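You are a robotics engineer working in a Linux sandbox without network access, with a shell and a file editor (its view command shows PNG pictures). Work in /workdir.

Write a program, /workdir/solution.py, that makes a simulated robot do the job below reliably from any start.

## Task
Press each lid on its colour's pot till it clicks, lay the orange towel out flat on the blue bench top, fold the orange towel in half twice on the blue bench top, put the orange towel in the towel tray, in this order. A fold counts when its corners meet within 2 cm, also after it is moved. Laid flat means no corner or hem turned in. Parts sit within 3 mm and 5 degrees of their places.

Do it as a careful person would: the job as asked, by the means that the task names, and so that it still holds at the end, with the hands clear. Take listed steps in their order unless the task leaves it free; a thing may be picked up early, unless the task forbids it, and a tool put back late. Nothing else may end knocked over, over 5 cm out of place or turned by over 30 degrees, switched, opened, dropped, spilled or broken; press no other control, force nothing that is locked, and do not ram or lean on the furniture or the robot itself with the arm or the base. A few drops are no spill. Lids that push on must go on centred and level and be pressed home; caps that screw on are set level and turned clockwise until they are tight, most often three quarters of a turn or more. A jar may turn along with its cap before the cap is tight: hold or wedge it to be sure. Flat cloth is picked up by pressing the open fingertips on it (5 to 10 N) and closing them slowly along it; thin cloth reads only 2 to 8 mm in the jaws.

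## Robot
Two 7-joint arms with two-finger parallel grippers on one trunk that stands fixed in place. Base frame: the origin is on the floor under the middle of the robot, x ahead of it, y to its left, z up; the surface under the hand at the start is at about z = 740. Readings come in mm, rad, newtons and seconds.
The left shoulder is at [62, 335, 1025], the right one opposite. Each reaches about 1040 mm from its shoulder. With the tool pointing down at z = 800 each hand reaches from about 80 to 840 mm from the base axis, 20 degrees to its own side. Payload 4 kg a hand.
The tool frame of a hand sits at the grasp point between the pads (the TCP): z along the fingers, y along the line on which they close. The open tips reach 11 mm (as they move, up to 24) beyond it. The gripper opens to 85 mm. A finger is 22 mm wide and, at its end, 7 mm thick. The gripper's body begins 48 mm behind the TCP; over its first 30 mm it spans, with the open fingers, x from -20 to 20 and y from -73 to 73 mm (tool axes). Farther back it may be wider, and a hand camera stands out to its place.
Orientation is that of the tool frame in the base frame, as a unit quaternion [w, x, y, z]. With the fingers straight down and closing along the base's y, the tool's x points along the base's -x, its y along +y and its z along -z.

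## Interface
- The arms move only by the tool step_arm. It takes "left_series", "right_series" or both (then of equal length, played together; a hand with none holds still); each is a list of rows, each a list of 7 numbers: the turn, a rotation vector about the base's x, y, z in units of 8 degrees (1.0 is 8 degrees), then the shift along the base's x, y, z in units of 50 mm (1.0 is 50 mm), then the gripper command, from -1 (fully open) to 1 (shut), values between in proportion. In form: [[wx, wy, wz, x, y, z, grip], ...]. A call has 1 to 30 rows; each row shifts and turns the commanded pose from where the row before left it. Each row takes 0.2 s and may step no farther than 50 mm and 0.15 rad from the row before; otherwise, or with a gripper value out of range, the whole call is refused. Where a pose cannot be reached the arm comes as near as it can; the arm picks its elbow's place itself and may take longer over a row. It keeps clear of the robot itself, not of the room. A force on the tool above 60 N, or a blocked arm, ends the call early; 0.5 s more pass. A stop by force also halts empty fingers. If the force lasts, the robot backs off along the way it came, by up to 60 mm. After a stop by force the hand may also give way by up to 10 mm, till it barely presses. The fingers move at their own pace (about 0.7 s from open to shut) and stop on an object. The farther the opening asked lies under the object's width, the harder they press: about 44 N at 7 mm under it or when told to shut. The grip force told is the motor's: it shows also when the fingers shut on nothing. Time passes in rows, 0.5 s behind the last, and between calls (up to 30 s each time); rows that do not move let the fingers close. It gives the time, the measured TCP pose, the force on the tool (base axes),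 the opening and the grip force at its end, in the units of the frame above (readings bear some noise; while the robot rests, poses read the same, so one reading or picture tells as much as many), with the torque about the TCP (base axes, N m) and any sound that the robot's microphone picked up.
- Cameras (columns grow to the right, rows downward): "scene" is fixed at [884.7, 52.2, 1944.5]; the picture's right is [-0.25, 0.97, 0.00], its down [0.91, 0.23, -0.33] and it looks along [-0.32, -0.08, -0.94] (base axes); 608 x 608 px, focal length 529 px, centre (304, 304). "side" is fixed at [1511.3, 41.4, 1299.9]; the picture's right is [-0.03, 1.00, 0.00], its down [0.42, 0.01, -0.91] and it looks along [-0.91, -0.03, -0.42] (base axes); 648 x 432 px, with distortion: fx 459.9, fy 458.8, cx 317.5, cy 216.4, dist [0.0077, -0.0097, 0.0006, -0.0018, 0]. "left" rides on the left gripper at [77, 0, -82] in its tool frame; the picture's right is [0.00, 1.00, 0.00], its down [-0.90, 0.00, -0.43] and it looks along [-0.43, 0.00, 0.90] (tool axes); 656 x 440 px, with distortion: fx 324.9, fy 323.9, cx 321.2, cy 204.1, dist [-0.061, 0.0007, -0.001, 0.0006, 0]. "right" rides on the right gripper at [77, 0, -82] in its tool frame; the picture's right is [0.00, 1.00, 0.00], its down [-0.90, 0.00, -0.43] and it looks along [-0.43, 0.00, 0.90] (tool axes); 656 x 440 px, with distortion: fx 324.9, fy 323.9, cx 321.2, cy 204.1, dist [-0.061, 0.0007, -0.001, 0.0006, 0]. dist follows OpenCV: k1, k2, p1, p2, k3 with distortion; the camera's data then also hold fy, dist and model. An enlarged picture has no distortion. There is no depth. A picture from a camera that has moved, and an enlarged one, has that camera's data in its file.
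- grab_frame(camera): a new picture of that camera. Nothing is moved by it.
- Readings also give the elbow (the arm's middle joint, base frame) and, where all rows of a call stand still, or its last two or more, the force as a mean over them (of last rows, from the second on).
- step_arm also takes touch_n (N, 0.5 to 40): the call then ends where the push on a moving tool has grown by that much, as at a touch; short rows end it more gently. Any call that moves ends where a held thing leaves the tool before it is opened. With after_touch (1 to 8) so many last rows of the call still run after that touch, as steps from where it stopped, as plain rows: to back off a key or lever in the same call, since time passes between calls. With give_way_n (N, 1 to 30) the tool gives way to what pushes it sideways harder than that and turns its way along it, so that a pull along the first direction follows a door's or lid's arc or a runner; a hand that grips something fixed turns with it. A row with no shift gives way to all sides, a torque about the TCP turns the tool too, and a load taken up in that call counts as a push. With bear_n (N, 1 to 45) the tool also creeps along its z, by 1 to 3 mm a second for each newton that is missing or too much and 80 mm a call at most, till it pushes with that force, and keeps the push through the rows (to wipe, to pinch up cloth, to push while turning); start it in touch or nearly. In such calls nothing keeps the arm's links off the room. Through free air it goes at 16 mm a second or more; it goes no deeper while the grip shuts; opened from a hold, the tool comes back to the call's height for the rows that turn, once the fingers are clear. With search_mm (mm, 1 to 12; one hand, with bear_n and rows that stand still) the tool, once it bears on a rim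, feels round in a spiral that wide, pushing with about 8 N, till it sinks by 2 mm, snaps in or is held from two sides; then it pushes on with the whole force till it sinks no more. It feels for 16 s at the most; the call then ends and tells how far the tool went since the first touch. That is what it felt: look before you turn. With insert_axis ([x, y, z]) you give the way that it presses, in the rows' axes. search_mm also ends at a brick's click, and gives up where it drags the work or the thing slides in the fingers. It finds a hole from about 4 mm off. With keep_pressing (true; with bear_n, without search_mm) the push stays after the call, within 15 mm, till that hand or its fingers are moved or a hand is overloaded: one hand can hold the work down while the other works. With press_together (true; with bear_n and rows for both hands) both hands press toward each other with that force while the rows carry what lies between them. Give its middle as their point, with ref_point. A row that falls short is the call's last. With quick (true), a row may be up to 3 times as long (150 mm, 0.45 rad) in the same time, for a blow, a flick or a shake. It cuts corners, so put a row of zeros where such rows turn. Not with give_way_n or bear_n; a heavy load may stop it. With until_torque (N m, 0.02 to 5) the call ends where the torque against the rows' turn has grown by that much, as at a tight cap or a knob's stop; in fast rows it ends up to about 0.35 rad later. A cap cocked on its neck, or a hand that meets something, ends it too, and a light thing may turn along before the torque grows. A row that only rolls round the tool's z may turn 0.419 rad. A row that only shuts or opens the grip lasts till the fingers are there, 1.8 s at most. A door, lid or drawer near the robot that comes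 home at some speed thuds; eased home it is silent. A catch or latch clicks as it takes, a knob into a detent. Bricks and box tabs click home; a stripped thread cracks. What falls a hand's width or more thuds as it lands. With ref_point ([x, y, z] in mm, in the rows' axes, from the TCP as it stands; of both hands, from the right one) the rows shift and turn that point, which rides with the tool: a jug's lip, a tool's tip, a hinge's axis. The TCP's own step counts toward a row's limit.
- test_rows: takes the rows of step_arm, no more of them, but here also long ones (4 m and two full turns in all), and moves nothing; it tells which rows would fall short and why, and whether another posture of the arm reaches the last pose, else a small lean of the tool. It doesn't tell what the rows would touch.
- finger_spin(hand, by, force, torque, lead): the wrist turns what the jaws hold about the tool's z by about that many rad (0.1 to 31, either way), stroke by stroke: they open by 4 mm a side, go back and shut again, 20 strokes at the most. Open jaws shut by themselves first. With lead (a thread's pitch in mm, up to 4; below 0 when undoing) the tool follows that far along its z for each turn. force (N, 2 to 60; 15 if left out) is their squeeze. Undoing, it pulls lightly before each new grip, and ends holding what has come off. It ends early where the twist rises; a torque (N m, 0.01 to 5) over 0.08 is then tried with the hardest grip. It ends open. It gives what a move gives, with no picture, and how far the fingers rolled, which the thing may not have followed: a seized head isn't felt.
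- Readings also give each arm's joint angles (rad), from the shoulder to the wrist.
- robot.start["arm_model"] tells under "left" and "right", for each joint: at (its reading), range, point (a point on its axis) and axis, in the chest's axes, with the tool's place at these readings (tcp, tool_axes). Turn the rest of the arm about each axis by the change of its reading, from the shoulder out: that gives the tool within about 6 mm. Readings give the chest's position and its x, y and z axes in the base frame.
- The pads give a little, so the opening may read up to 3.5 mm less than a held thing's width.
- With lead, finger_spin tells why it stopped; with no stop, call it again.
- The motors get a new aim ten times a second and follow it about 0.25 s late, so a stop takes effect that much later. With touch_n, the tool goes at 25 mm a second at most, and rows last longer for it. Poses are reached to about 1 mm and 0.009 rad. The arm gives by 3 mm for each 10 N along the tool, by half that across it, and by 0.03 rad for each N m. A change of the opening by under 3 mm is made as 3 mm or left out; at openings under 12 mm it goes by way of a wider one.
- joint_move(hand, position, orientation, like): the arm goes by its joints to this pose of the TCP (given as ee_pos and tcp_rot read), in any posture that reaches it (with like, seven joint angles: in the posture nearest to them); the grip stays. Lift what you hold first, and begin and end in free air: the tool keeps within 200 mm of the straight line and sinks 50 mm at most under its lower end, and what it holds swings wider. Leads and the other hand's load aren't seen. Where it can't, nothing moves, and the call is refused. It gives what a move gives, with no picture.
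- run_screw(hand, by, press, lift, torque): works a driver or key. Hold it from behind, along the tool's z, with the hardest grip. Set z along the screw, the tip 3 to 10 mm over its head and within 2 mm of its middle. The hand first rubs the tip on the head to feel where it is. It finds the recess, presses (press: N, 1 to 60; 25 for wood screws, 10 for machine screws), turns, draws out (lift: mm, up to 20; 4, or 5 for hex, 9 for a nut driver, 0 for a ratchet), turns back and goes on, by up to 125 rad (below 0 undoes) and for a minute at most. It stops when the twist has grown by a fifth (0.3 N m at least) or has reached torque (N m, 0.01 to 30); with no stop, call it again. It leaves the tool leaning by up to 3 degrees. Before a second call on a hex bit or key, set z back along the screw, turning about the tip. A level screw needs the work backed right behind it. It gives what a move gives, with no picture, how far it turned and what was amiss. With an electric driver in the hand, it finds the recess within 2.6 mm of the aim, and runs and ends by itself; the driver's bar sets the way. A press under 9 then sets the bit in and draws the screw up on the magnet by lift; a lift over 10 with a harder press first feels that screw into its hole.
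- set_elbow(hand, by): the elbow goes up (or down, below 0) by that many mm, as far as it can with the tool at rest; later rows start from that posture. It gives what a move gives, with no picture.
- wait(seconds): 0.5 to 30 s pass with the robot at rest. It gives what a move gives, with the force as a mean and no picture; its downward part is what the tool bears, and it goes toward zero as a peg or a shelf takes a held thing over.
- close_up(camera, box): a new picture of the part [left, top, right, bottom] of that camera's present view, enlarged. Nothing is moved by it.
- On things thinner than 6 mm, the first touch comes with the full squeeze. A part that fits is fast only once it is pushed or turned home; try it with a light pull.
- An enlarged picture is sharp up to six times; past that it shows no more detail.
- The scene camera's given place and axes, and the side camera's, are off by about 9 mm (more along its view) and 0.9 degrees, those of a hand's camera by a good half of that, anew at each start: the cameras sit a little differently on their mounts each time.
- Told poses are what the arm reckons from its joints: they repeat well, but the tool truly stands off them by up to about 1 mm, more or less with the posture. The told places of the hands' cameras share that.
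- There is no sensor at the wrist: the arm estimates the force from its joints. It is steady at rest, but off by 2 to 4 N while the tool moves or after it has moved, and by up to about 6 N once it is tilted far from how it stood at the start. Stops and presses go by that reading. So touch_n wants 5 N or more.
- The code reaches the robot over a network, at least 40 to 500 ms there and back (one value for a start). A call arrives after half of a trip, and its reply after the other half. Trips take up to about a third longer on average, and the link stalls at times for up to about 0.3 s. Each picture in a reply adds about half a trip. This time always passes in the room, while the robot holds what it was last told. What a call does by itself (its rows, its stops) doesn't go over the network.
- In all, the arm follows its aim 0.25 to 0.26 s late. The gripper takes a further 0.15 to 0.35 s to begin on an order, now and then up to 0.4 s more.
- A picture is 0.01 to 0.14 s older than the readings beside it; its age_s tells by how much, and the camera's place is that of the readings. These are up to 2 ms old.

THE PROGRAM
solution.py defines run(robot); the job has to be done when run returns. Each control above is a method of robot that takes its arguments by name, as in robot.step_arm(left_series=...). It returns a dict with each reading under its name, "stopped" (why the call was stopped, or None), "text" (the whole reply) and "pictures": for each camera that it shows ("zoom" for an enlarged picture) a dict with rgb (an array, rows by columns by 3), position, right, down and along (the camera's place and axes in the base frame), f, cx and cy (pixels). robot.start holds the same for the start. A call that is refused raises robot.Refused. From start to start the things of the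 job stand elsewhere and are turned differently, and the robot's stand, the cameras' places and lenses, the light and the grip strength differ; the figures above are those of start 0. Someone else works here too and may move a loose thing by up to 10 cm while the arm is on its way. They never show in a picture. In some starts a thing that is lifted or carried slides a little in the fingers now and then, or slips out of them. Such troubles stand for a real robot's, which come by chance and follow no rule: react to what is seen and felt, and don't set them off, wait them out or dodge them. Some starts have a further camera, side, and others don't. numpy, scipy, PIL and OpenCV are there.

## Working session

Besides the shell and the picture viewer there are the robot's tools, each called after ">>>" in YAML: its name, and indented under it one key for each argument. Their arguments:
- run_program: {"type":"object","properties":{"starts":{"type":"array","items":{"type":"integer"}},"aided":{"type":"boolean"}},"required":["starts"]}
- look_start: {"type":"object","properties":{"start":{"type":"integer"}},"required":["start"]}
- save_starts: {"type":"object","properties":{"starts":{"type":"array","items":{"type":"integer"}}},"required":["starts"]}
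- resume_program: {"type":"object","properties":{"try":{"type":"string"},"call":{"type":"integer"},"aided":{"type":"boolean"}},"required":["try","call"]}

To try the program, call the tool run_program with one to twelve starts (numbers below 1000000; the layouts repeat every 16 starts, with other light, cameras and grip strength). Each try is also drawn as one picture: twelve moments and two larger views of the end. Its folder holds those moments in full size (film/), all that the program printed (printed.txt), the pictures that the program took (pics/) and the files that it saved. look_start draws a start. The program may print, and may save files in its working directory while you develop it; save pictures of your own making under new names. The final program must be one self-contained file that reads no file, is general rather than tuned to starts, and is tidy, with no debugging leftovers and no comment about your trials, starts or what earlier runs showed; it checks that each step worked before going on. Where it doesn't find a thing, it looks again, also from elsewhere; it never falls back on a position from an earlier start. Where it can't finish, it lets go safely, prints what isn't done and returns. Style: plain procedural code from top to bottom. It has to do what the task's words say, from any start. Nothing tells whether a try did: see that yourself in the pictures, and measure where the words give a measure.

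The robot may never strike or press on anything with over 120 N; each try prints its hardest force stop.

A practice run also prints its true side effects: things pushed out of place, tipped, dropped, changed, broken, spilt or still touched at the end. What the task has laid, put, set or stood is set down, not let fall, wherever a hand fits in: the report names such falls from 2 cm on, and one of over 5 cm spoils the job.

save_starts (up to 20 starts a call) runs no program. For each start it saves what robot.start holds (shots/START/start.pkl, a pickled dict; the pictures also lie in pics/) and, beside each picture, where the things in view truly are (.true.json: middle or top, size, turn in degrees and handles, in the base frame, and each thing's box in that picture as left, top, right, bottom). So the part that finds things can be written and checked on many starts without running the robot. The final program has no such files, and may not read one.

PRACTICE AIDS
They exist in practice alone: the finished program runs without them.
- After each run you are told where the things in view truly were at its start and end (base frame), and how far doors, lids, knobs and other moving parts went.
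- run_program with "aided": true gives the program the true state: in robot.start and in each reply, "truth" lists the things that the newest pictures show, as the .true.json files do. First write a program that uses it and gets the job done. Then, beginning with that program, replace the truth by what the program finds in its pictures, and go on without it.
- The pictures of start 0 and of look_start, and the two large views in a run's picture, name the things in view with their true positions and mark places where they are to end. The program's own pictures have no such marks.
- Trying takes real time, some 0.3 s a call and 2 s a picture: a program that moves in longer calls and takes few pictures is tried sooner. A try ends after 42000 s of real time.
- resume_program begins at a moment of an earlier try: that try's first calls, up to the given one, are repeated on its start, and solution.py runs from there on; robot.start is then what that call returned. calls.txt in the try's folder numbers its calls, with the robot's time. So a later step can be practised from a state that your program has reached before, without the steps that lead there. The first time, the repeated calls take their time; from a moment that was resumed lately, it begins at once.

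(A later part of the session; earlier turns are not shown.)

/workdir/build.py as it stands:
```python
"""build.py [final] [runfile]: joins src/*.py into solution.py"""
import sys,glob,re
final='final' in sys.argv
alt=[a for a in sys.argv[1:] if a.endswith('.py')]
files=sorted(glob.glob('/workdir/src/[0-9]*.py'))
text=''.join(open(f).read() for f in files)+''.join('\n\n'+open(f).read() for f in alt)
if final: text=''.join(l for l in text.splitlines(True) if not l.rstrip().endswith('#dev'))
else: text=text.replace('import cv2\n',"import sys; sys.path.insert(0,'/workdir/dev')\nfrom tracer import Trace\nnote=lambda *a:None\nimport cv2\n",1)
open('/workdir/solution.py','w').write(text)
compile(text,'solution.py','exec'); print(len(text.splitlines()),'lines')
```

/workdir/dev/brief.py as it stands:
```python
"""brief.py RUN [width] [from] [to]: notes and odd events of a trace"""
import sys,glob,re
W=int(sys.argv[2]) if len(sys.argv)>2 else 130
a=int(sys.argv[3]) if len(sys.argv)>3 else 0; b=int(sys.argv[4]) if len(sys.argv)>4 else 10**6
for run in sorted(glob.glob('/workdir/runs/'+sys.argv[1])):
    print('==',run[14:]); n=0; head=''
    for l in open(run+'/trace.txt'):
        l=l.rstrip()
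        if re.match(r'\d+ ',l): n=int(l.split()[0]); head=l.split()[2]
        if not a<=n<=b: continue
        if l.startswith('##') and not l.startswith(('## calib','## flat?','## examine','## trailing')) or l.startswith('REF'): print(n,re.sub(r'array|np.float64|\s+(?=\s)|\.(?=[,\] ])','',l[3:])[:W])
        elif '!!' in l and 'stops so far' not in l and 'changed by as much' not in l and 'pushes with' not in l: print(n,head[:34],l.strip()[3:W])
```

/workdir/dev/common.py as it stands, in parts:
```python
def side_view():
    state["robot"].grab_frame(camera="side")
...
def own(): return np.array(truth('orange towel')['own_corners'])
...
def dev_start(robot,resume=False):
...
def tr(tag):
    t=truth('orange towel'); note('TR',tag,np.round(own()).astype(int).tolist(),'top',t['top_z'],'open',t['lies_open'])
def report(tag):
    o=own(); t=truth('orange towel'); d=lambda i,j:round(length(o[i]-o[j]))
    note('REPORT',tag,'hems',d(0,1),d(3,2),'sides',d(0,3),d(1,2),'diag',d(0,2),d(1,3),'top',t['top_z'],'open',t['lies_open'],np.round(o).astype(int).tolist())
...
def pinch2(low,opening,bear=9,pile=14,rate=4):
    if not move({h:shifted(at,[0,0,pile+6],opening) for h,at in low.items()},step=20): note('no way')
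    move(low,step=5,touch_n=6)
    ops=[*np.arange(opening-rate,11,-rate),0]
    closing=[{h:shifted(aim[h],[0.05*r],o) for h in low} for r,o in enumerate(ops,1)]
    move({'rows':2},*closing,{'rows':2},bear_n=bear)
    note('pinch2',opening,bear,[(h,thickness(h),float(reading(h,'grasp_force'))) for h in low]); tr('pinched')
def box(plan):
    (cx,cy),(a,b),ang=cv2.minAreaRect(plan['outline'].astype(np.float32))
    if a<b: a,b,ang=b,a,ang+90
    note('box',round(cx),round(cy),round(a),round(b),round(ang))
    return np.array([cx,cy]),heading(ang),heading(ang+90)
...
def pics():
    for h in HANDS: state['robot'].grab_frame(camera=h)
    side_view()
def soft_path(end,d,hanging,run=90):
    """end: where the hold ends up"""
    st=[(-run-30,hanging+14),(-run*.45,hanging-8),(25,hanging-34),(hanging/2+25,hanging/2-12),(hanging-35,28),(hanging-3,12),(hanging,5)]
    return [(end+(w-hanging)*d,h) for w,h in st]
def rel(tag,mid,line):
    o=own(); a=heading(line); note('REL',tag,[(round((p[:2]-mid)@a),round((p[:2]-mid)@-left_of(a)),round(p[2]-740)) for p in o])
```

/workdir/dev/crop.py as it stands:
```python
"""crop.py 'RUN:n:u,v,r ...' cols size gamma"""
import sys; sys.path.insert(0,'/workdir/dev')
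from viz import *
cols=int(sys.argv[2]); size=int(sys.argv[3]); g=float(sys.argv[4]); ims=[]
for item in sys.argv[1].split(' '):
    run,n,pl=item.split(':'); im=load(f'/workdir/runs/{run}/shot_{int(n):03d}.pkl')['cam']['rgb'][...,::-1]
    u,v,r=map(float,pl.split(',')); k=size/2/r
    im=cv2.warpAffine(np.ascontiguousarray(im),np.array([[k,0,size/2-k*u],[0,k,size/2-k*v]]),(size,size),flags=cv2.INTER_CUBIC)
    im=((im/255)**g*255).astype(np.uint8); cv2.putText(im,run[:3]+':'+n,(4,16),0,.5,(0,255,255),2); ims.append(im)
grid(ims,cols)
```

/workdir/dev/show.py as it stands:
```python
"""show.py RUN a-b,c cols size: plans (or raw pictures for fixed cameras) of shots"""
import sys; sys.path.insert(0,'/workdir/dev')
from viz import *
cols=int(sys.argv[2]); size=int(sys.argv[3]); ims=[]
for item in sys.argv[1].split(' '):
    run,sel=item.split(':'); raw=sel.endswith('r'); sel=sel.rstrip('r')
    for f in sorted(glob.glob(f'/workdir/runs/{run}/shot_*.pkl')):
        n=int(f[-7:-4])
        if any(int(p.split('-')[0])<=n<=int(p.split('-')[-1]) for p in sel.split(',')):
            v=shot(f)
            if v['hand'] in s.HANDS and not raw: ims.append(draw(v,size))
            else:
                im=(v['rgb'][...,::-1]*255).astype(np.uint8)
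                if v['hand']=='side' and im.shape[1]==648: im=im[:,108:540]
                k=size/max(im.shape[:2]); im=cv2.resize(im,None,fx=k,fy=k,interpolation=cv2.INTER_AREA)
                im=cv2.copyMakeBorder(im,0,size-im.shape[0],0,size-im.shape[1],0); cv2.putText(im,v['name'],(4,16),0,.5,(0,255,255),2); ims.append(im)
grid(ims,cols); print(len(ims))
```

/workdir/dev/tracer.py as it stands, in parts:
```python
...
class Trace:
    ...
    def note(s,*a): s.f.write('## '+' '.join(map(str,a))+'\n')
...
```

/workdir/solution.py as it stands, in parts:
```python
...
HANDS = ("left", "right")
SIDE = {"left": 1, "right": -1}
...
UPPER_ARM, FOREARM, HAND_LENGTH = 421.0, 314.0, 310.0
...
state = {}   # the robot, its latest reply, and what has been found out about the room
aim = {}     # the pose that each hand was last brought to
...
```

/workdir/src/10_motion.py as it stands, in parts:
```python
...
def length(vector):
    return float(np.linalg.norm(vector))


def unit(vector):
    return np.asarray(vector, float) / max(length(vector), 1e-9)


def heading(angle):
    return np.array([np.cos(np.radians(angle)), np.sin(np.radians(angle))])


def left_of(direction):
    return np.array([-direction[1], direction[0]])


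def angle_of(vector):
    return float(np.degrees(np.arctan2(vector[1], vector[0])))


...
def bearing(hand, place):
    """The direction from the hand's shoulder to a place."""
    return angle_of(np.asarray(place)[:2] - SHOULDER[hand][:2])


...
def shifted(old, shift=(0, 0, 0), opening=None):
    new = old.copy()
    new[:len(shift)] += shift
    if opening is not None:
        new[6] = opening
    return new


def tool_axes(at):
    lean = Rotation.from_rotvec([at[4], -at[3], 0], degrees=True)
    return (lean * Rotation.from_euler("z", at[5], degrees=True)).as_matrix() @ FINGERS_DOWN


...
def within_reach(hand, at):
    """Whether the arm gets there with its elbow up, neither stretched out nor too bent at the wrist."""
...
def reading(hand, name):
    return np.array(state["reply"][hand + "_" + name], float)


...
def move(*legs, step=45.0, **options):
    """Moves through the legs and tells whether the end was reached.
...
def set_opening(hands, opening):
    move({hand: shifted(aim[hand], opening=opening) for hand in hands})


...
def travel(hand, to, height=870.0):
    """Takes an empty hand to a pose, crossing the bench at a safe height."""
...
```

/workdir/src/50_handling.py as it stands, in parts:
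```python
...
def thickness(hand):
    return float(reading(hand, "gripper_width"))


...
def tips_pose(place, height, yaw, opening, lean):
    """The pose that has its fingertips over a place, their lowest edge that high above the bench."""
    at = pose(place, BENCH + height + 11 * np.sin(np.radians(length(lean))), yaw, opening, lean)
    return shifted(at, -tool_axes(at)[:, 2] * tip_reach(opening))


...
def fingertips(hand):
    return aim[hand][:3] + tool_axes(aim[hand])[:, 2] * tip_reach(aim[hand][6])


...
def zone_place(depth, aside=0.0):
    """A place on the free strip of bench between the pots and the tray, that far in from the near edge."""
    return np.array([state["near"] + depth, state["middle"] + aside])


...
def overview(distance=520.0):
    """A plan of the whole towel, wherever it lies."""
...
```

View /workdir/v/a.png

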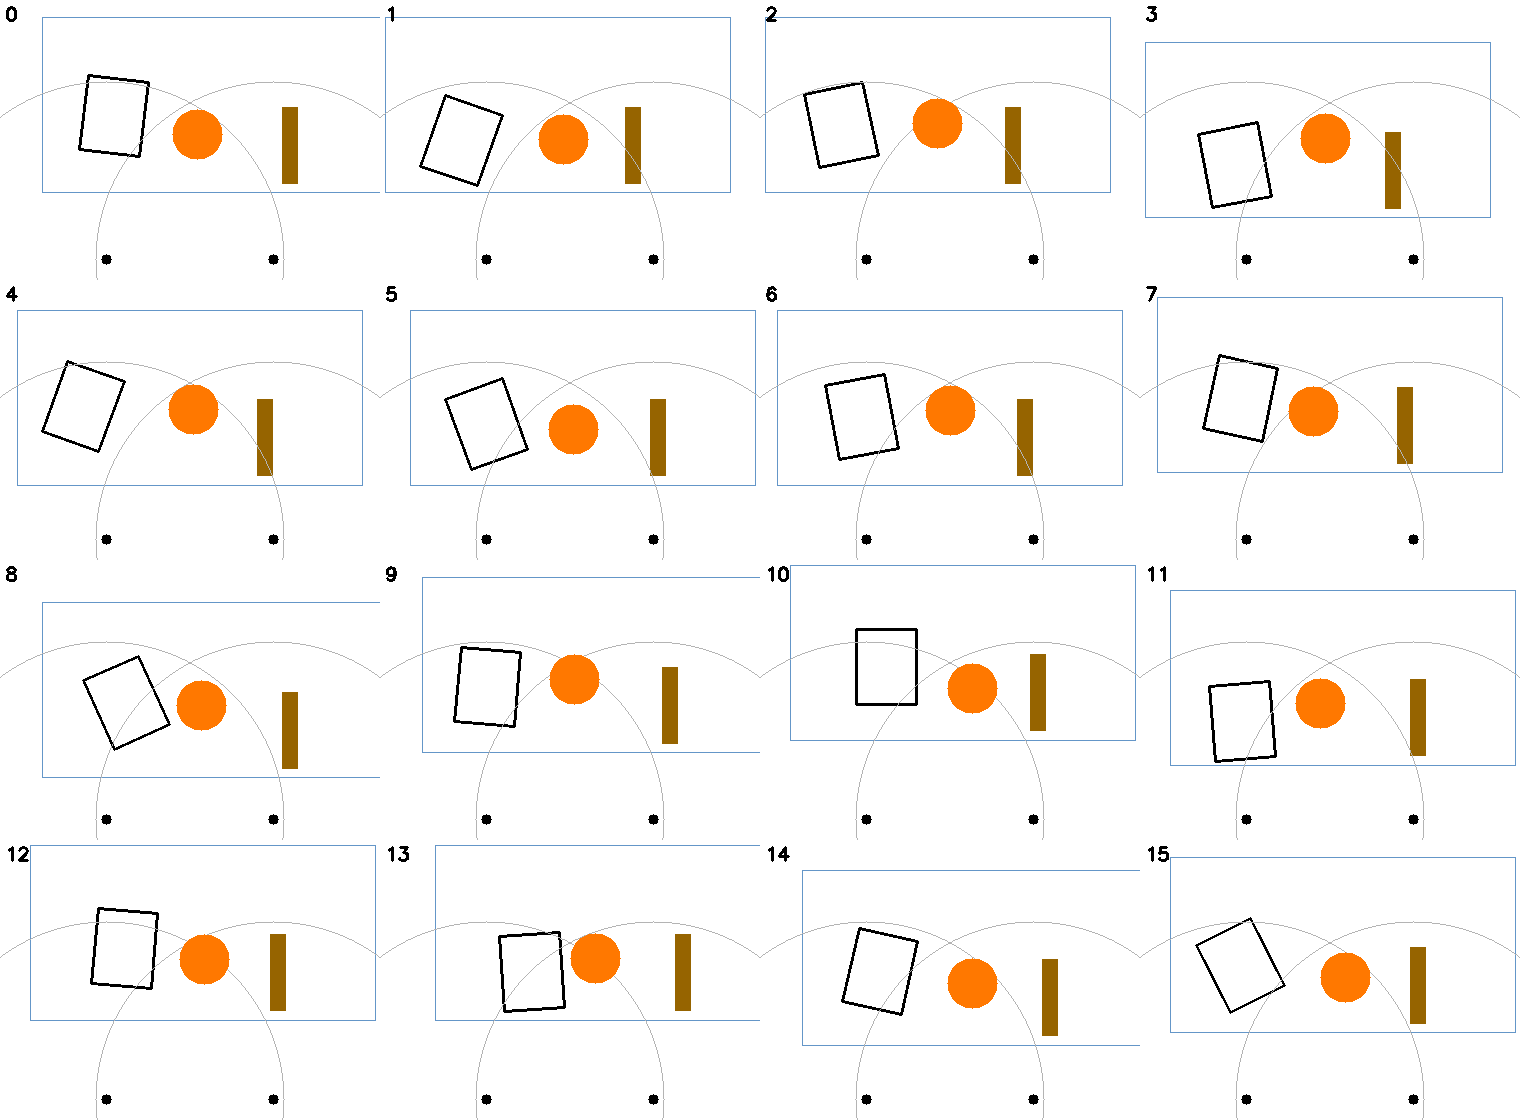

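```bash
cd /workdir; cat >> dev/common.py <<'E'
def pair_pose(middle, height, span, line, opening=0, level=False, room=240):
    places = {hand: middle + SIDE[hand] * heading(line) * span / 2 for hand in HANDS}
    for apart in range(0, 40, 2):
        poses = {}
        for hand, place in places.items():
            way = heading(bearing(hand, place))
            if level: way = heading(line) * np.sign(way @ heading(line))
            for extra in range(0, 64, 2):
                poses[hand] = tips_pose(place, height, line + state["turn"], opening, extra * way - SIDE[hand] * apart * heading(line))
                if within_reach(hand, poses[hand]): break
        wrists = [at[:3] - HAND_LENGTH * tool_axes(at)[:, 2] for at in poses.values()]
        if length(wrists[0] - wrists[1]) > room: break
    return poses
def go_pinch(mid,span,line,opening,bear,pile=12,rate=4):
    low=pair_pose(mid,-2,span,line,opening,True)
    note({h:np.round(a).tolist() for h,a in low.items()})
    for h,at in low.items(): travel(h,shifted(at,[0,0,pile+30]),height=at[2]+90)
    pinch2(low,opening,bear,pile,rate)
def lift_turn(mid,span,line,to,line2,height):
    move(pair_pose(mid,20,span,line),step=10); move(pair_pose(mid,height,span,line),step=22)
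    rel('hanging',mid,line)
    move(*[pair_pose(mid+p*(to-mid),height,span,line+p*(line2-line)) for p in(.25,.5,.75,1)],{'rows':3},step=25)
def release(opening=24):
    set_opening(HANDS,opening); move({h:shifted(aim[h],-60*tool_axes(aim[h])[:,2]) for h in HANDS},step=15)
E
cat > dev/exp5.py <<'E'
def run(robot):
    dev_start(robot,True); tr('start'); o=own()[:,:2]
    l,r=(o[0]+o[3])/2,(o[1]+o[2])/2; mid=(l+r)/2; line=angle_of(l-r); span=length(l-r)-40; state['turn']=0
    go_pinch(mid,span,line,40,9)
    hanging=213-20; d=heading(220); path=soft_path(zone_place(200)+106*d,d,hanging,60)
    lift_turn(mid,span,line,path[0][0],130,hanging+25); rel('start',path[0][0],130); side_view()
    move(*[pair_pose(p,h,span,130) for p,h in path[1:]],step=20); rel('laid',path[-1][0],130)
    release(); report('fold1'); rel('free',path[-1][0],130); box(overview())
E
python3 build.py dev/common.py dev/exp5.py
```

```text
1161 lines
```

>>> resume_program:
  try: "015_start1"
  call: 87
  aided: true

```text
start 1: the program ran to its end; ended at 263 s after 16 calls; force stops 0; side effects: none; picture: runs/022_start1/film.png
truly, at the start (base frame, mm): red pot lid middle [498.0, -451.0, 746.0], turned -143.0 degrees; yellow pot lid middle [761.0, -437.0, 746.0], turned 164.0 degrees; green pot lid middle [372.0, -310.0, 746.0], turned 126.0 degrees; purple pot lid middle [460.0, -354.0, 746.0], turned -104.0 degrees; orange towel middle [543.0, 25.0, 758.0], its own corners [[528.0, -24.0, 741.0], [603.0, -65.0, 762.0], [643.0, 60.0, 741.0], [446.0, 154.0, 741.0]], 26% lying open; blue bench top top [680.0, 50.0, 740.0], turned -90.0 degrees; tray top [537.0, 434.0, 744.0], turned -109.0 degrees; towel tray middle [537.0, 434.0, 757.0], turned -109.0 degrees
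truly, at the end (base frame, mm): red pot lid middle [498.0, -451.0, 746.0], turned -143.0 degrees; yellow pot lid middle [761.0, -437.0, 746.0], turned 164.0 degrees; green pot lid middle [372.0, -310.0, 746.0], turned 126.0 degrees; purple pot lid middle [460.0, -354.0, 746.0], turned -104.0 degrees; orange towel middle [522.0, 20.0, 742.0], its own corners [[507.0, 197.0, 744.0], [691.0, -23.0, 754.0], [697.0, -28.0, 741.0], [504.0, 198.0, 743.0]], 51% lying open; blue bench top top [680.0, 50.0, 740.0], turned -90.0 degrees; tray top [537.0, 434.0, 744.0], turned -109.0 degrees
```

```bash
cd /workdir; python3 dev/brief.py '022_start1' 260; python3 dev/show.py '022_start1:1-20r' 2 600
```

```text
== 022_start1
0 TR start [[775, 161, 741], [780, -127, 750], [348, -138, 746], [347, 154, 753]] top 753.0 open 1.0
0 {'left': [561.0, 138.0, 761.0, 0.0, -0.0, 91.0, 40.0], 'right': [564.0, -113.0, 761.0, 0.0, 0.0, 91.0, 40.0]}
5 pinch2 40 9 [('left', 2.3, 36.6), ('right', 2.9, 4.9)]
5 TR pinched [[758, 163, 741], [764, -127, 750], [368, -138, 746], [367, 154, 753]] top 756.0 open 0.91
7 REL hanging [(147, 11, 19), (-139, 18, 18), (-144, -9, 13), (144, -13, 17)]
8 REL start [(143, 0, 19), (-142, 21, 26), (-149, -8, 19), (139, -19, 18)]
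10 REL laid [(146, 198, 4), (-141, 198, 14), (-149, 199, 1), (149, 197, 3)]
12 REPORT fold1 hems 287 297 sides 3 15 diag 295 290 top 754.0 open 0.51 [[507, 197, 744], [691, -23, 754], [697, -28, 741], [504, 198, 743]]
12 REL free [(146, 198, 4), (-141, 198, 14), (-149, 199, 1), (149, 197, 3)]
16 box 521 15 298 218 130
2
```

View /workdir/v/a.png

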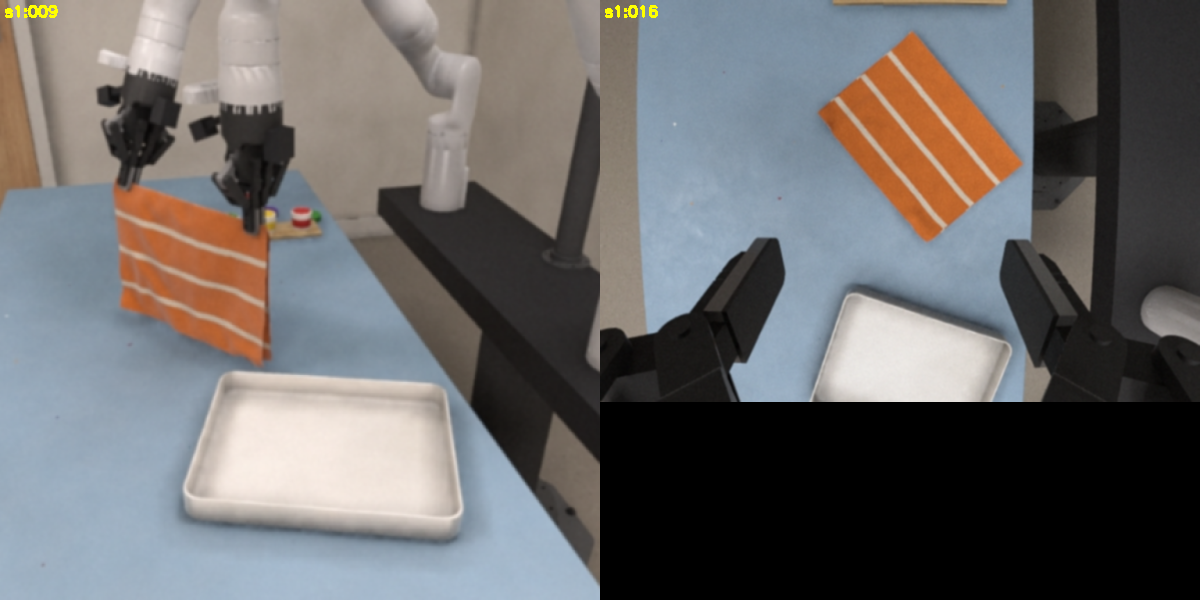

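```bash
cd /workdir; cat > dev/exp6.py <<'E'
def run(robot):
    dev_start(robot,True); tr('start'); o=own()[:,:2]
    hem=o.mean(0); a=unit(o[0]+o[3]-o[1]-o[2]); d=left_of(a)  # toward the crease
    line=angle_of(-d); span=215-56; mid=hem+d*107; state['turn']=180; opening=60
    go_pinch(mid,span,line,opening,14); pics()
    hanging=147-opening/2; d=heading(line+90); path=soft_path(zone_place(200)+73*d,d,hanging,50)
    move(pair_pose(mid,20,span,line),step=10); move(pair_pose(mid,hanging+25,span,line),step=22); rel('hanging',mid,line)
    move(pair_pose(*path[0],span,line),{'rows':3},step=25); rel('start',path[0][0],line); pics(); note(thickness('left'),thickness('right'))
    move(*[pair_pose(p,h,span,line) for p,h in path[1:]],step=20); rel('laid',path[-1][0],line)
    release(); report('fold2'); rel('free',path[-1][0],line); box(overview(400))
E
python3 build.py dev/common.py dev/exp6.py
```

```text
1163 lines
```

>>> resume_program:
  try: "022_start1"
  call: 103
  aided: true

```text
start 1: the program ran to its end; ended at 311 s after 21 calls; force stops 0; side effects: none; picture: runs/023_start1/film.png
truly, at the start (base frame, mm): red pot lid middle [498.0, -451.0, 746.0], turned -143.0 degrees; yellow pot lid middle [761.0, -437.0, 746.0], turned 164.0 degrees; green pot lid middle [372.0, -310.0, 746.0], turned 126.0 degrees; purple pot lid middle [460.0, -354.0, 746.0], turned -104.0 degrees; orange towel middle [543.0, 25.0, 758.0], its own corners [[528.0, -24.0, 741.0], [603.0, -65.0, 762.0], [643.0, 60.0, 741.0], [446.0, 154.0, 741.0]], 26% lying open; blue bench top top [680.0, 50.0, 740.0], turned -90.0 degrees; tray top [537.0, 434.0, 744.0], turned -109.0 degrees; towel tray middle [537.0, 434.0, 757.0], turned -109.0 degrees
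truly, at the end (base frame, mm): red pot lid middle [498.0, -451.0, 746.0], turned -143.0 degrees; yellow pot lid middle [761.0, -437.0, 746.0], turned 164.0 degrees; green pot lid middle [372.0, -310.0, 746.0], turned 126.0 degrees; purple pot lid middle [460.0, -354.0, 746.0], turned -104.0 degrees; orange towel middle [509.0, 25.0, 750.0], its own corners [[630.0, 67.0, 748.0], [633.0, 38.0, 748.0], [584.0, -58.0, 741.0], [580.0, 29.0, 741.0]], 28% lying open; blue bench top top [680.0, 50.0, 740.0], turned -90.0 degrees; tray top [537.0, 434.0, 744.0], turned -109.0 degrees; towel tray middle [537.0, 434.0, 757.0], turned -109.0 degrees
```

```bash
cd /workdir; python3 dev/brief.py '023_start1' 260; python3 dev/show.py '023_start1:1-30r' 4 400
```

```text
== 023_start1
0 TR start [[507, 197, 744], [691, -23, 754], [697, -28, 741], [504, 198, 743]] top 754.0 open 0.51
0 {'left': [581.0, 70.0, 758.0, -6.0, -5.0, 220.0, 60.0], 'right': [455.0, -36.0, 758.0, 6.0, 5.0, 220.0, 60.0]}
5 pinch2 60 14 [('left', 10.4, 34.9), ('right', 4.0, 10.2)]
5 TR pinched [[527, 177, 744], [674, -12, 754], [682, -22, 741], [525, 177, 743]] top 763.0 open 0.42
10 REL hanging [(104, -17, 29), (87, 27, 16), (50, 35, 1), (79, -4, 1)]
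11 REL start [(102, -20, 15), (91, 25, 5), (25, -10, 1), (51, -65, 1)]
14 10.1 4.0
15 REL laid [(102, 106, 9), (85, 130, 8), (-14, 171, 1), (40, 103, 1)]
17 REPORT fold2 hems 29 87 sides 63 108 diag 133 54 top 772.0 open 0.28 [[630, 67, 748], [633, 38, 748], [584, -58, 741], [580, 29, 741]]
17 REL free [(103, 106, 8), (87, 130, 8), (-13, 172, 1), (40, 103, 1)]
21 box 524 21 230 191 39
7
```

View /workdir/v/a.png

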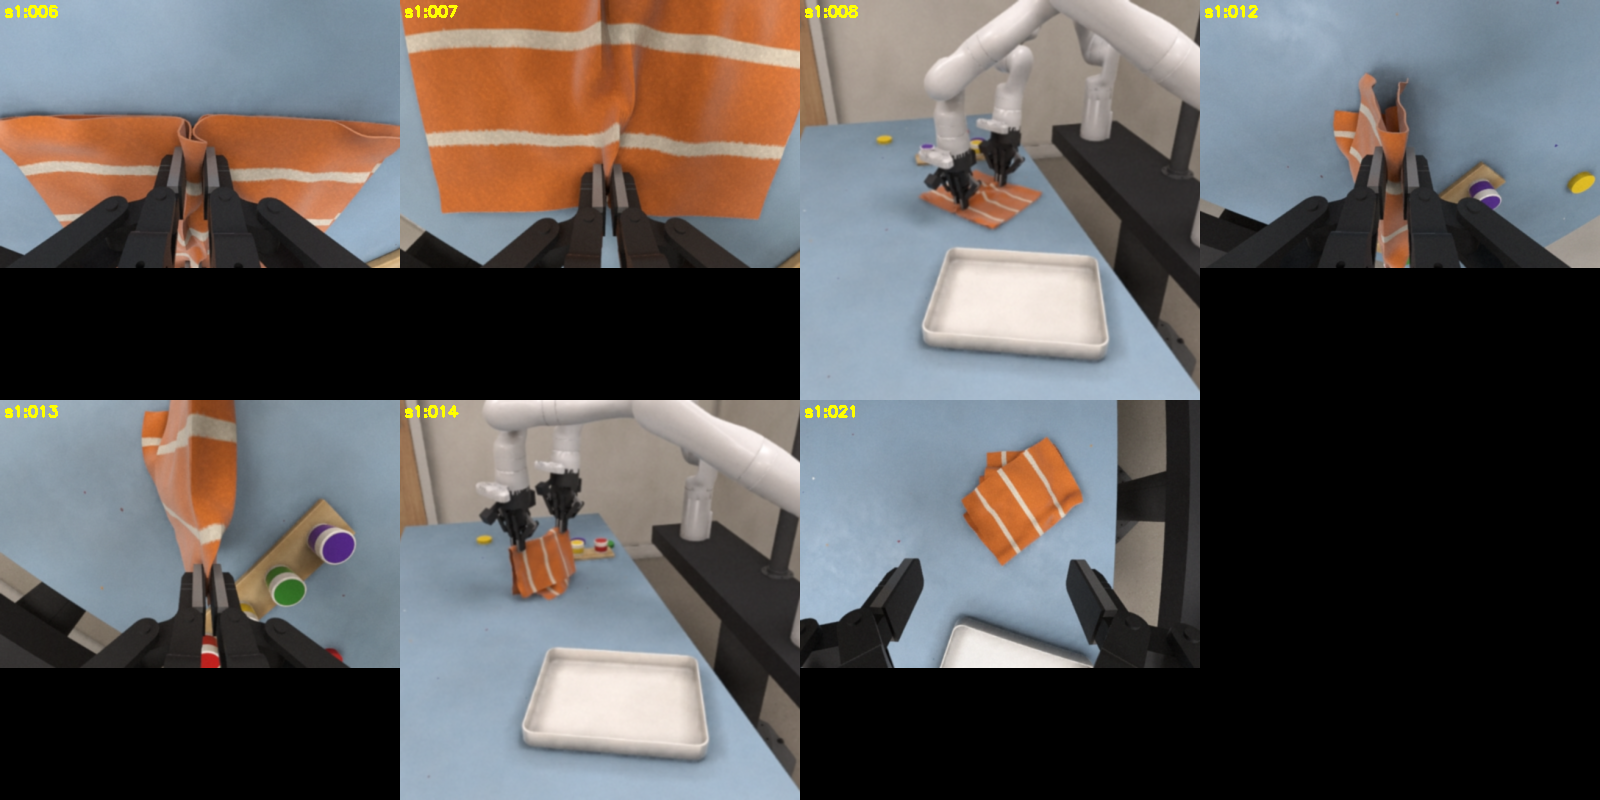

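```bash
cd /workdir; python3 dev/crop.py '023_start1:6:315,240,70 023_start1:12:315,210,110' 2 700 0.7; grep -A4 "^[3-5] \|^9 \|^10 " runs/023_start1/trace.txt | cut -c1-220
```

```text
3 step pinch2<go_pinch left_=2 right=2 t=272.9 real=30
     l [581.0, 70.6, 776.8] F=[-0.7, -0.9, 0.2] w=60.5 g=0.1 q=[0.3, 1.0, -0.2, 1.2, -0.0, 1.0, -1.1]
     r [454.5, -36.2, 776.8] F=[-1.1, 1.5, 0.6] w=59.9 g=0.1 q=[0.7, 0.7, 0.1, 1.8, -0.1, 0.5, 0.2]
4 step pinch2<go_pinch left_=4 right=4 touch=6 t=274.5 real=47
     l [580.6, 69.3, 762.7] F=[0.6, -0.3, 2.5] w=60.5 g=0.1 q=[0.3, 1.0, -0.1, 1.2, 0.0, 1.0, -1.1]
     r [455.5, -36.3, 763.1] F=[-1.0, 1.8, 1.9] w=59.9 g=0.5 q=[0.7, 0.7, 0.1, 1.8, -0.1, 0.4, 0.2]
     !! stopped in row 4 (right hand): the force on the tool changed by as much as was asked; the commanded pose now lies on the row's line, as far along as the tool got
     towel [[508, 197, 744], [691, -24, 754], [697, -28, 741], [506, 197, 743]] open=0.51 top=754.0
5 step pinch2<go_pinch left_=17 right=17 bear_=14 t=285.7 real=223
     l [581.8, 68.0, 767.3] F=[-0.6, -0.4, 13.3] w=10.4 g=34.9 q=[0.3, 1.0, -0.1, 1.2, -0.0, 1.0, -1.1]
     r [459.0, -33.8, 767.4] F=[-2.0, -0.7, 14.7] w=4.0 g=10.2 q=[0.7, 0.7, 0.1, 1.8, -0.1, 0.4, 0.2]
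     towel [[527, 177, 744], [674, -12, 754], [682, -22, 741], [525, 177, 743]] open=0.42 top=763.0
## pinch2 60 14 [('left', 10.4, 34.9), ('right', 4.0, 10.2)]
--
9 step  left_=2 right=2 t=287.3 real=255
     l [579.5, 72.0, 775.2] F=[-0.6, -2.5, -0.2] w=10.1 g=33.8 q=[0.3, 1.0, -0.1, 1.2, -0.0, 1.0, -1.1]
     r [452.9, -39.1, 776.7] F=[1.3, 1.2, -0.4] w=4.0 g=10.2 q=[0.7, 0.7, 0.1, 1.8, -0.1, 0.5, 0.2]
     towel [[518, 174, 744], [668, -15, 754], [677, -25, 741], [516, 174, 743]] open=0.42 top=771.0
10 step  left_=7 right=7 t=289.3 real=290
     l [582.0, 70.4, 908.5] F=[-0.3, 0.4, -0.6] w=10.1 g=33.7 q=[0.3, 0.8, -0.1, 1.1, -0.0, 1.3, -1.1]
     r [454.5, -36.5, 907.7] F=[0.0, 2.1, -0.4] w=4.0 g=10.5 q=[0.7, 0.5, 0.1, 1.7, -0.1, 0.8, 0.1]
     towel [[587, 97, 769], [602, 53, 756], [579, 23, 741], [576, 71, 741]] open=0.1 top=902.0
## REL hanging [(104, -17, 29), (87, 27, 16), (50, 35, 1), (79, -4, 1)]
```

View /workdir/v/a.png

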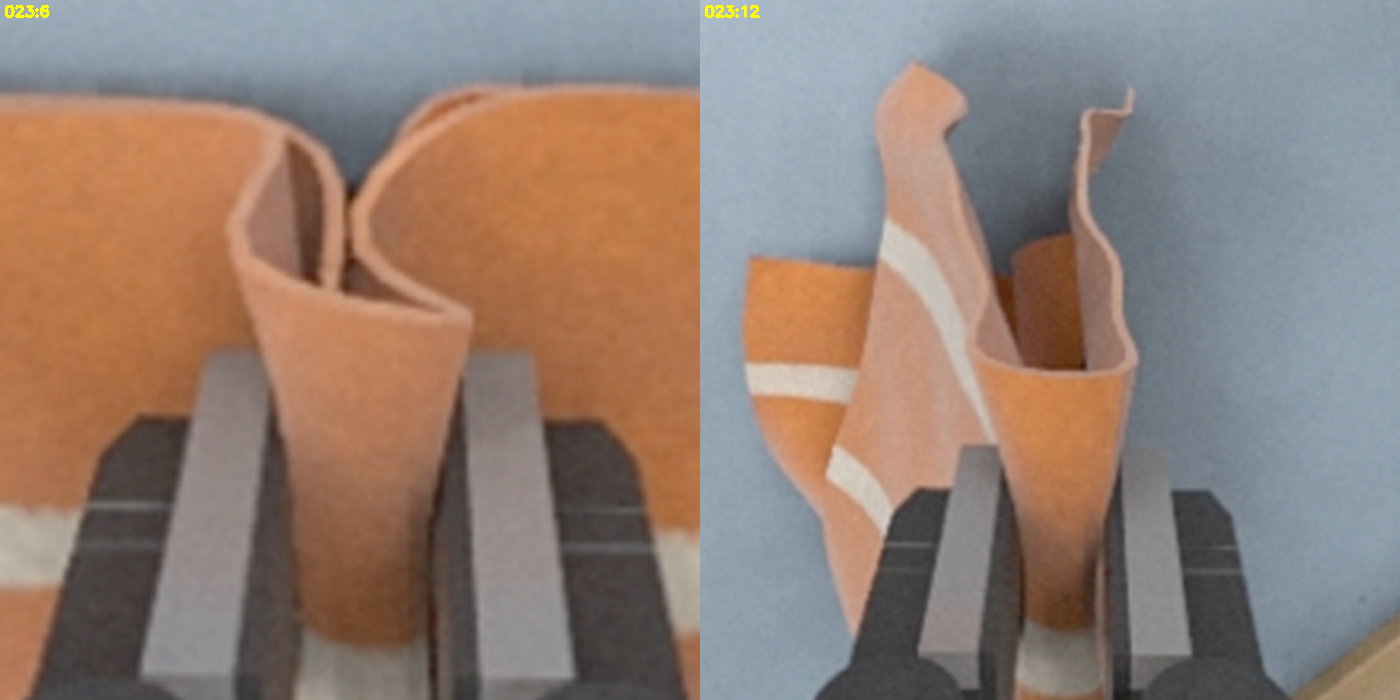

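```bash
cd /workdir; cat > dev/exp7.py <<'E'
def run(robot):
    dev_start(robot,True); tr('start'); h='left'
    for off,opening,bear,depth in((70,40,9,18),(-70,48,20,14),(0,30,14,18)):
        o=own()[:,:2]; a=unit(o[0]+o[3]-o[1]-o[2]); d=left_of(a); line=angle_of(-d)
        at=tips_pose(o.mean(0)+off*a+depth*d,-2,line+180,opening,(0,0))
        travel(h,shifted(at,[0,0,30]),height=at[2]+30)
        pinch2({h:at},opening,bear,6,6); robot=state['robot']; robot.grab_frame(camera=h)
        low=aim[h].copy()
        move({h:shifted(low,[0,0,45])},{'rows':4},step=15); note('up',thickness(h),reading(h,'grasp_force')); tr('up'); robot.grab_frame(camera=h)
        move({h:shifted(low,[0,0,0])},step=15); move({h:shifted(low,[0,0,-3],opening+10)}); move({h:shifted(aim[h],[0,0,30])})
E
python3 build.py dev/common.py dev/exp7.py
```

```text
1163 lines
```

>>> resume_program:
  try: "022_start1"
  call: 103
  aided: true

```text
start 1: the program ran to its end; ended at 316 s after 30 calls; force stops 0; side effects: none; picture: runs/024_start1/film.png
truly, at the start (base frame, mm): red pot lid middle [498.0, -451.0, 746.0], turned -143.0 degrees; yellow pot lid middle [761.0, -437.0, 746.0], turned 164.0 degrees; green pot lid middle [372.0, -310.0, 746.0], turned 126.0 degrees; purple pot lid middle [460.0, -354.0, 746.0], turned -104.0 degrees; orange towel middle [543.0, 25.0, 758.0], its own corners [[528.0, -24.0, 741.0], [603.0, -65.0, 762.0], [643.0, 60.0, 741.0], [446.0, 154.0, 741.0]], 26% lying open; blue bench top top [680.0, 50.0, 740.0], turned -90.0 degrees; tray top [537.0, 434.0, 744.0], turned -109.0 degrees; towel tray middle [537.0, 434.0, 757.0], turned -109.0 degrees
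truly, at the end (base frame, mm): red pot lid middle [498.0, -451.0, 746.0], turned -143.0 degrees; yellow pot lid middle [761.0, -437.0, 746.0], turned 164.0 degrees; green pot lid middle [372.0, -310.0, 746.0], turned 126.0 degrees; purple pot lid middle [460.0, -354.0, 746.0], turned -104.0 degrees; orange towel middle [547.0, 35.0, 743.0], its own corners [[555.0, 206.0, 742.0], [704.0, 4.0, 753.0], [714.0, -29.0, 741.0], [552.0, 206.0, 742.0]], 50% lying open; blue bench top top [680.0, 50.0, 740.0], turned -90.0 degrees; tray top [537.0, 434.0, 744.0], turned -109.0 degrees; towel tray middle [537.0, 434.0, 757.0], turned -109.0 degrees
```

```bash
cd /workdir; python3 dev/brief.py '024_start1' 260; python3 dev/crop.py "$(for f in runs/024_start1/shot_*.pkl; do n=${f: -7:3}; echo -n "024_start1:$n:315,220,100 "; done | sed 's/ $//')" 3 500 0.7
```

```text
== 024_start1
0 TR start [[507, 197, 744], [691, -23, 754], [697, -28, 741], [504, 198, 743]] top 754.0 open 0.51
4 pinch2 40 9 [('left', 6.5, 8.3)]
4 TR pinched [[520, 184, 747], [690, -9, 754], [696, -14, 741], [519, 185, 743]] top 756.0 open 0.49
6 up 6.5 8.5
6 TR up [[544, 171, 741], [690, -1, 754], [695, -5, 741], [547, 168, 741]] top 796.0 open 0.46
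14 pinch2 48 20 [('left', 4.9, 36.5)]
14 TR pinched [[541, 198, 741], [682, 7, 754], [692, 7, 741], [547, 196, 742]] top 764.0 open 0.47
16 up 4.9 37.1
16 TR up [[542, 197, 741], [677, 12, 753], [683, 19, 741], [547, 196, 742]] top 787.0 open 0.46
24 pinch2 30 14 [('left', 2.0, 9.1)]
24 TR pinched [[567, 198, 741], [702, -2, 753], [709, -19, 741], [570, 197, 741]] top 756.0 open 0.48
26 up 2.0 8.7
26 TR up [[569, 196, 743], [697, 11, 756], [710, -19, 741], [568, 196, 741]] top 785.0 open 0.47
```

View /workdir/v/a.png

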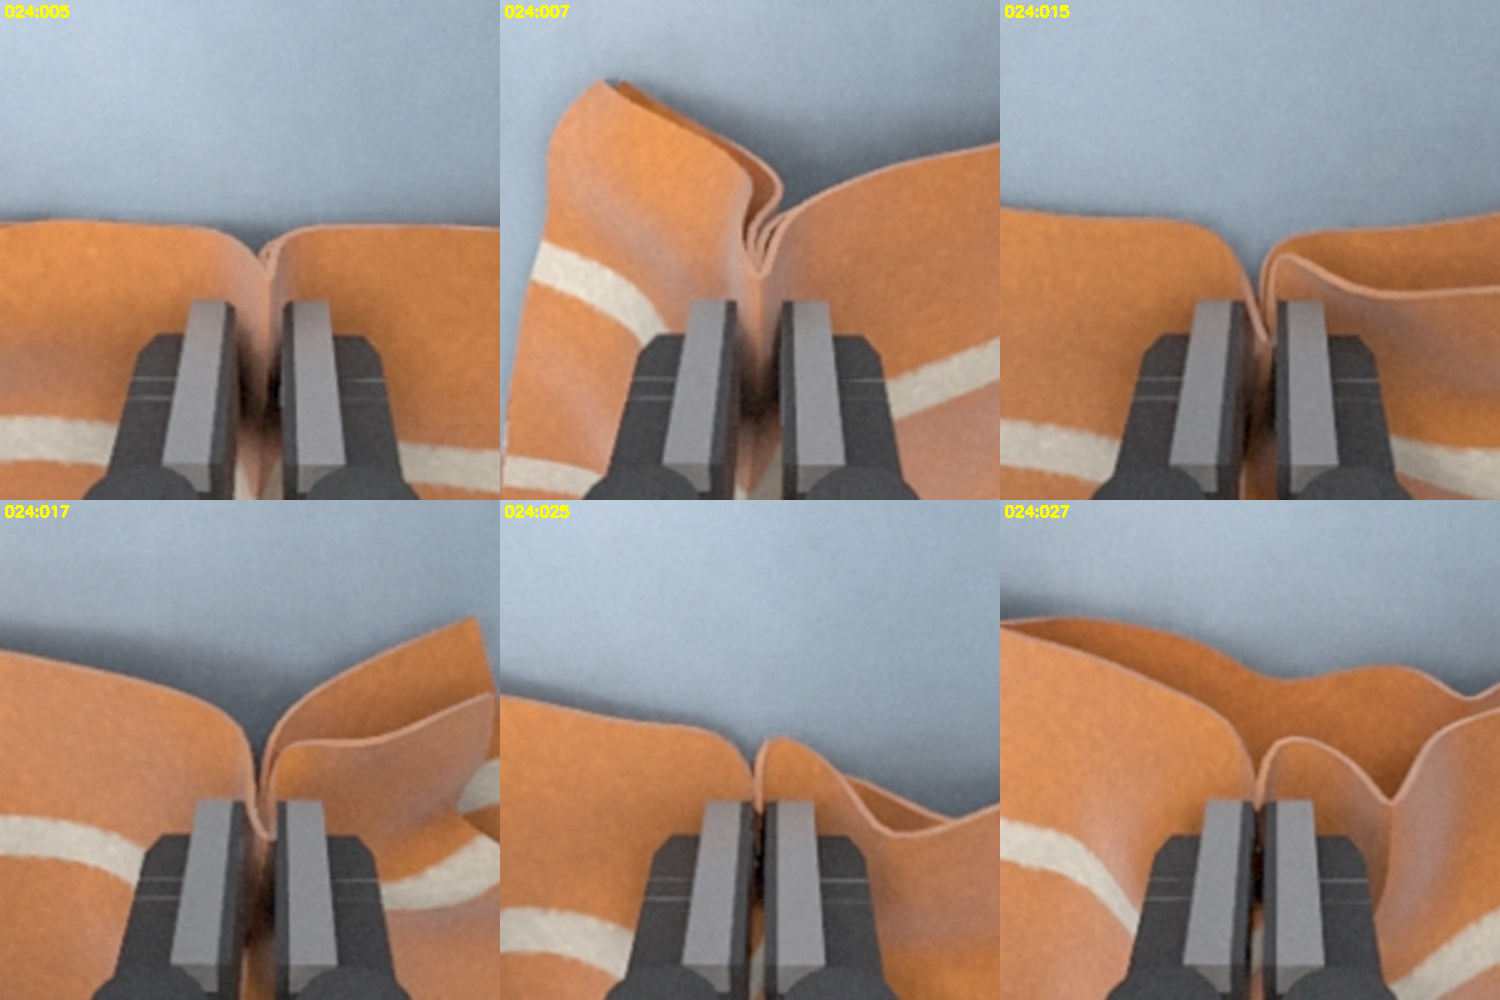

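```bash
cd /workdir; grep "^[0-9]* step" runs/024_start1/trace.txt | head -10 | cut -c1-100; sed -i 's/extra \* way - SIDE\[hand\] \* apart \* heading(line))/extra * way - SIDE[hand] * apart * state.get("share",{}).get(hand,1) * heading(line))/' dev/common.py
cat > dev/exp6.py <<'E'
def run(robot):
    dev_start(robot,True); tr('start'); o=own()[:,:2]
    hem=(o[2]+o[3])/2; a=unit(o[3]-o[2]); d=left_of(a)  # toward the crease
    line=angle_of(-d); span=215-40; mid=hem+d*107; state['turn']=180; opening=40; state['share']={'left':0}
    go_pinch(mid,span,line,opening,9,8,6); state['robot'].grab_frame(camera='left')
    if not 4.2<thickness('left')<8: return
    hanging=147-opening/2; d=heading(line+90); path=soft_path(zone_place(200)+73*d,d,hanging,50)
    move(pair_pose(mid,20,span,line),step=10); move(pair_pose(mid,hanging+20,span,line),step=22); rel('hanging',mid,line)
    move(pair_pose(*path[0],span,line),{'rows':3},step=25); rel('start',path[0][0],line); pics(); note(thickness('left'),thickness('right'))
    move(*[pair_pose(p,h,span,line) for p,h in path[1:]],step=20); rel('laid',path[-1][0],line)
    release(); report('fold2'); rel('free',path[-1][0],line); box(overview(400))
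E
python3 build.py dev/common.py dev/exp6.py
```

```text
1 step travel left_=20 t=268.0 real=16
2 step pinch2 left_=1 t=268.9 real=22
3 step pinch2 left_=3 touch=6 t=270.3 real=45
4 step pinch2 left_=9 bear_=9 t=278.3 real=182
6 step  left_=7 t=280.5 real=223
8 step  left_=3 t=281.9 real=248
9 step  left_=1 t=283.2 real=267
10 step  left_=1 t=284.0 real=277
11 step travel left_=4 t=285.4 real=282
12 step pinch2 left_=1 t=286.3 real=288
1164 lines
```

>>> resume_program:
  try: "022_start1"
  call: 103
  aided: true

```text
start 1: the program ran to its end; ended at 279 s after 6 calls; force stops 0; side effects: cu towel is still touched; picture: runs/025_start1/film.png
truly, at the start (base frame, mm): red pot lid middle [498.0, -451.0, 746.0], turned -143.0 degrees; yellow pot lid middle [761.0, -437.0, 746.0], turned 164.0 degrees; green pot lid middle [372.0, -310.0, 746.0], turned 126.0 degrees; purple pot lid middle [460.0, -354.0, 746.0], turned -104.0 degrees; orange towel middle [543.0, 25.0, 758.0], its own corners [[528.0, -24.0, 741.0], [603.0, -65.0, 762.0], [643.0, 60.0, 741.0], [446.0, 154.0, 741.0]], 26% lying open; blue bench top top [680.0, 50.0, 740.0], turned -90.0 degrees; tray top [537.0, 434.0, 744.0], turned -109.0 degrees; towel tray middle [537.0, 434.0, 757.0], turned -109.0 degrees
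truly, at the end (base frame, mm): red pot lid middle [498.0, -451.0, 746.0], turned -143.0 degrees; yellow pot lid middle [761.0, -437.0, 746.0], turned 164.0 degrees; green pot lid middle [372.0, -310.0, 746.0], turned 126.0 degrees; purple pot lid middle [460.0, -354.0, 746.0], turned -104.0 degrees; orange towel middle [523.0, 19.0, 743.0], its own corners [[522.0, 184.0, 744.0], [681.0, -15.0, 753.0], [687.0, -19.0, 741.0], [519.0, 184.0, 744.0]], 46% lying open; blue bench top top [680.0, 50.0, 740.0], turned -90.0 degrees; tray top [537.0, 434.0, 744.0], turned -109.0 degrees; towel tray middle [537.0, 434.0, 757.0], turned -109.0 degrees
```

```bash
cd /workdir; python3 dev/brief.py '025_start1' 260; python3 dev/show.py '025_start1:1-30r' 3 520
```

```text
== 025_start1
0 TR start [[507, 197, 744], [691, -23, 754], [697, -28, 741], [504, 198, 743]] top 754.0 open 0.51
0 {'left': [586.0, 72.0, 761.0, 0.0, 0.0, 220.0, 40.0], 'right': [449.0, -44.0, 762.0, 9.0, 8.0, 220.0, 40.0]}
5 pinch2 40 9 [('left', 3.2, 36.6), ('right', 3.2, 36.6)]
5 TR pinched [[522, 184, 744], [681, -15, 753], [687, -19, 741], [519, 184, 744]] top 764.0 open 0.46
1
```

View /workdir/v/a.png

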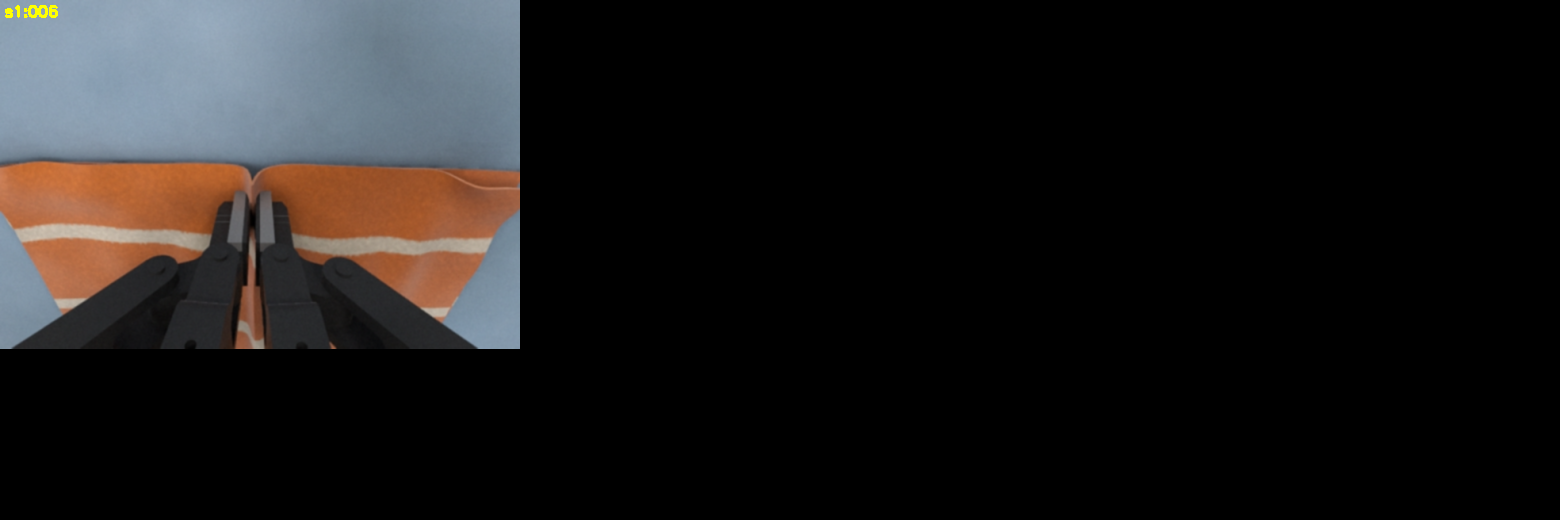

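```bash
cd /workdir; cat > dev/exp8.py <<'E'
def run(robot):
    dev_start(robot,True); tr('start')
    l,r=fingertips('left')[:2],fingertips('right')[:2]; mid=(l+r)/2; line=angle_of(l-r); span=length(l-r); state['turn']=180; opening=40; state['share']={'left':0}
    hanging=147-opening/2; d=heading(line+90); path=soft_path(zone_place(200)+73*d,d,hanging,50)
    move(pair_pose(mid,20,span,line),step=10); move(pair_pose(mid,hanging+20,span,line),step=22); rel('hanging',mid,line)
    move(pair_pose(*path[0],span,line),{'rows':3},step=25); rel('start',path[0][0],line); pics(); note(thickness('left'),thickness('right'))
    move(*[pair_pose(p,h,span,line) for p,h in path[1:]],step=20); rel('laid',path[-1][0],line)
    release(); report('fold2'); rel('free',path[-1][0],line); box(overview(400))
E
python3 build.py dev/common.py dev/exp8.py
```

```text
1161 lines
```

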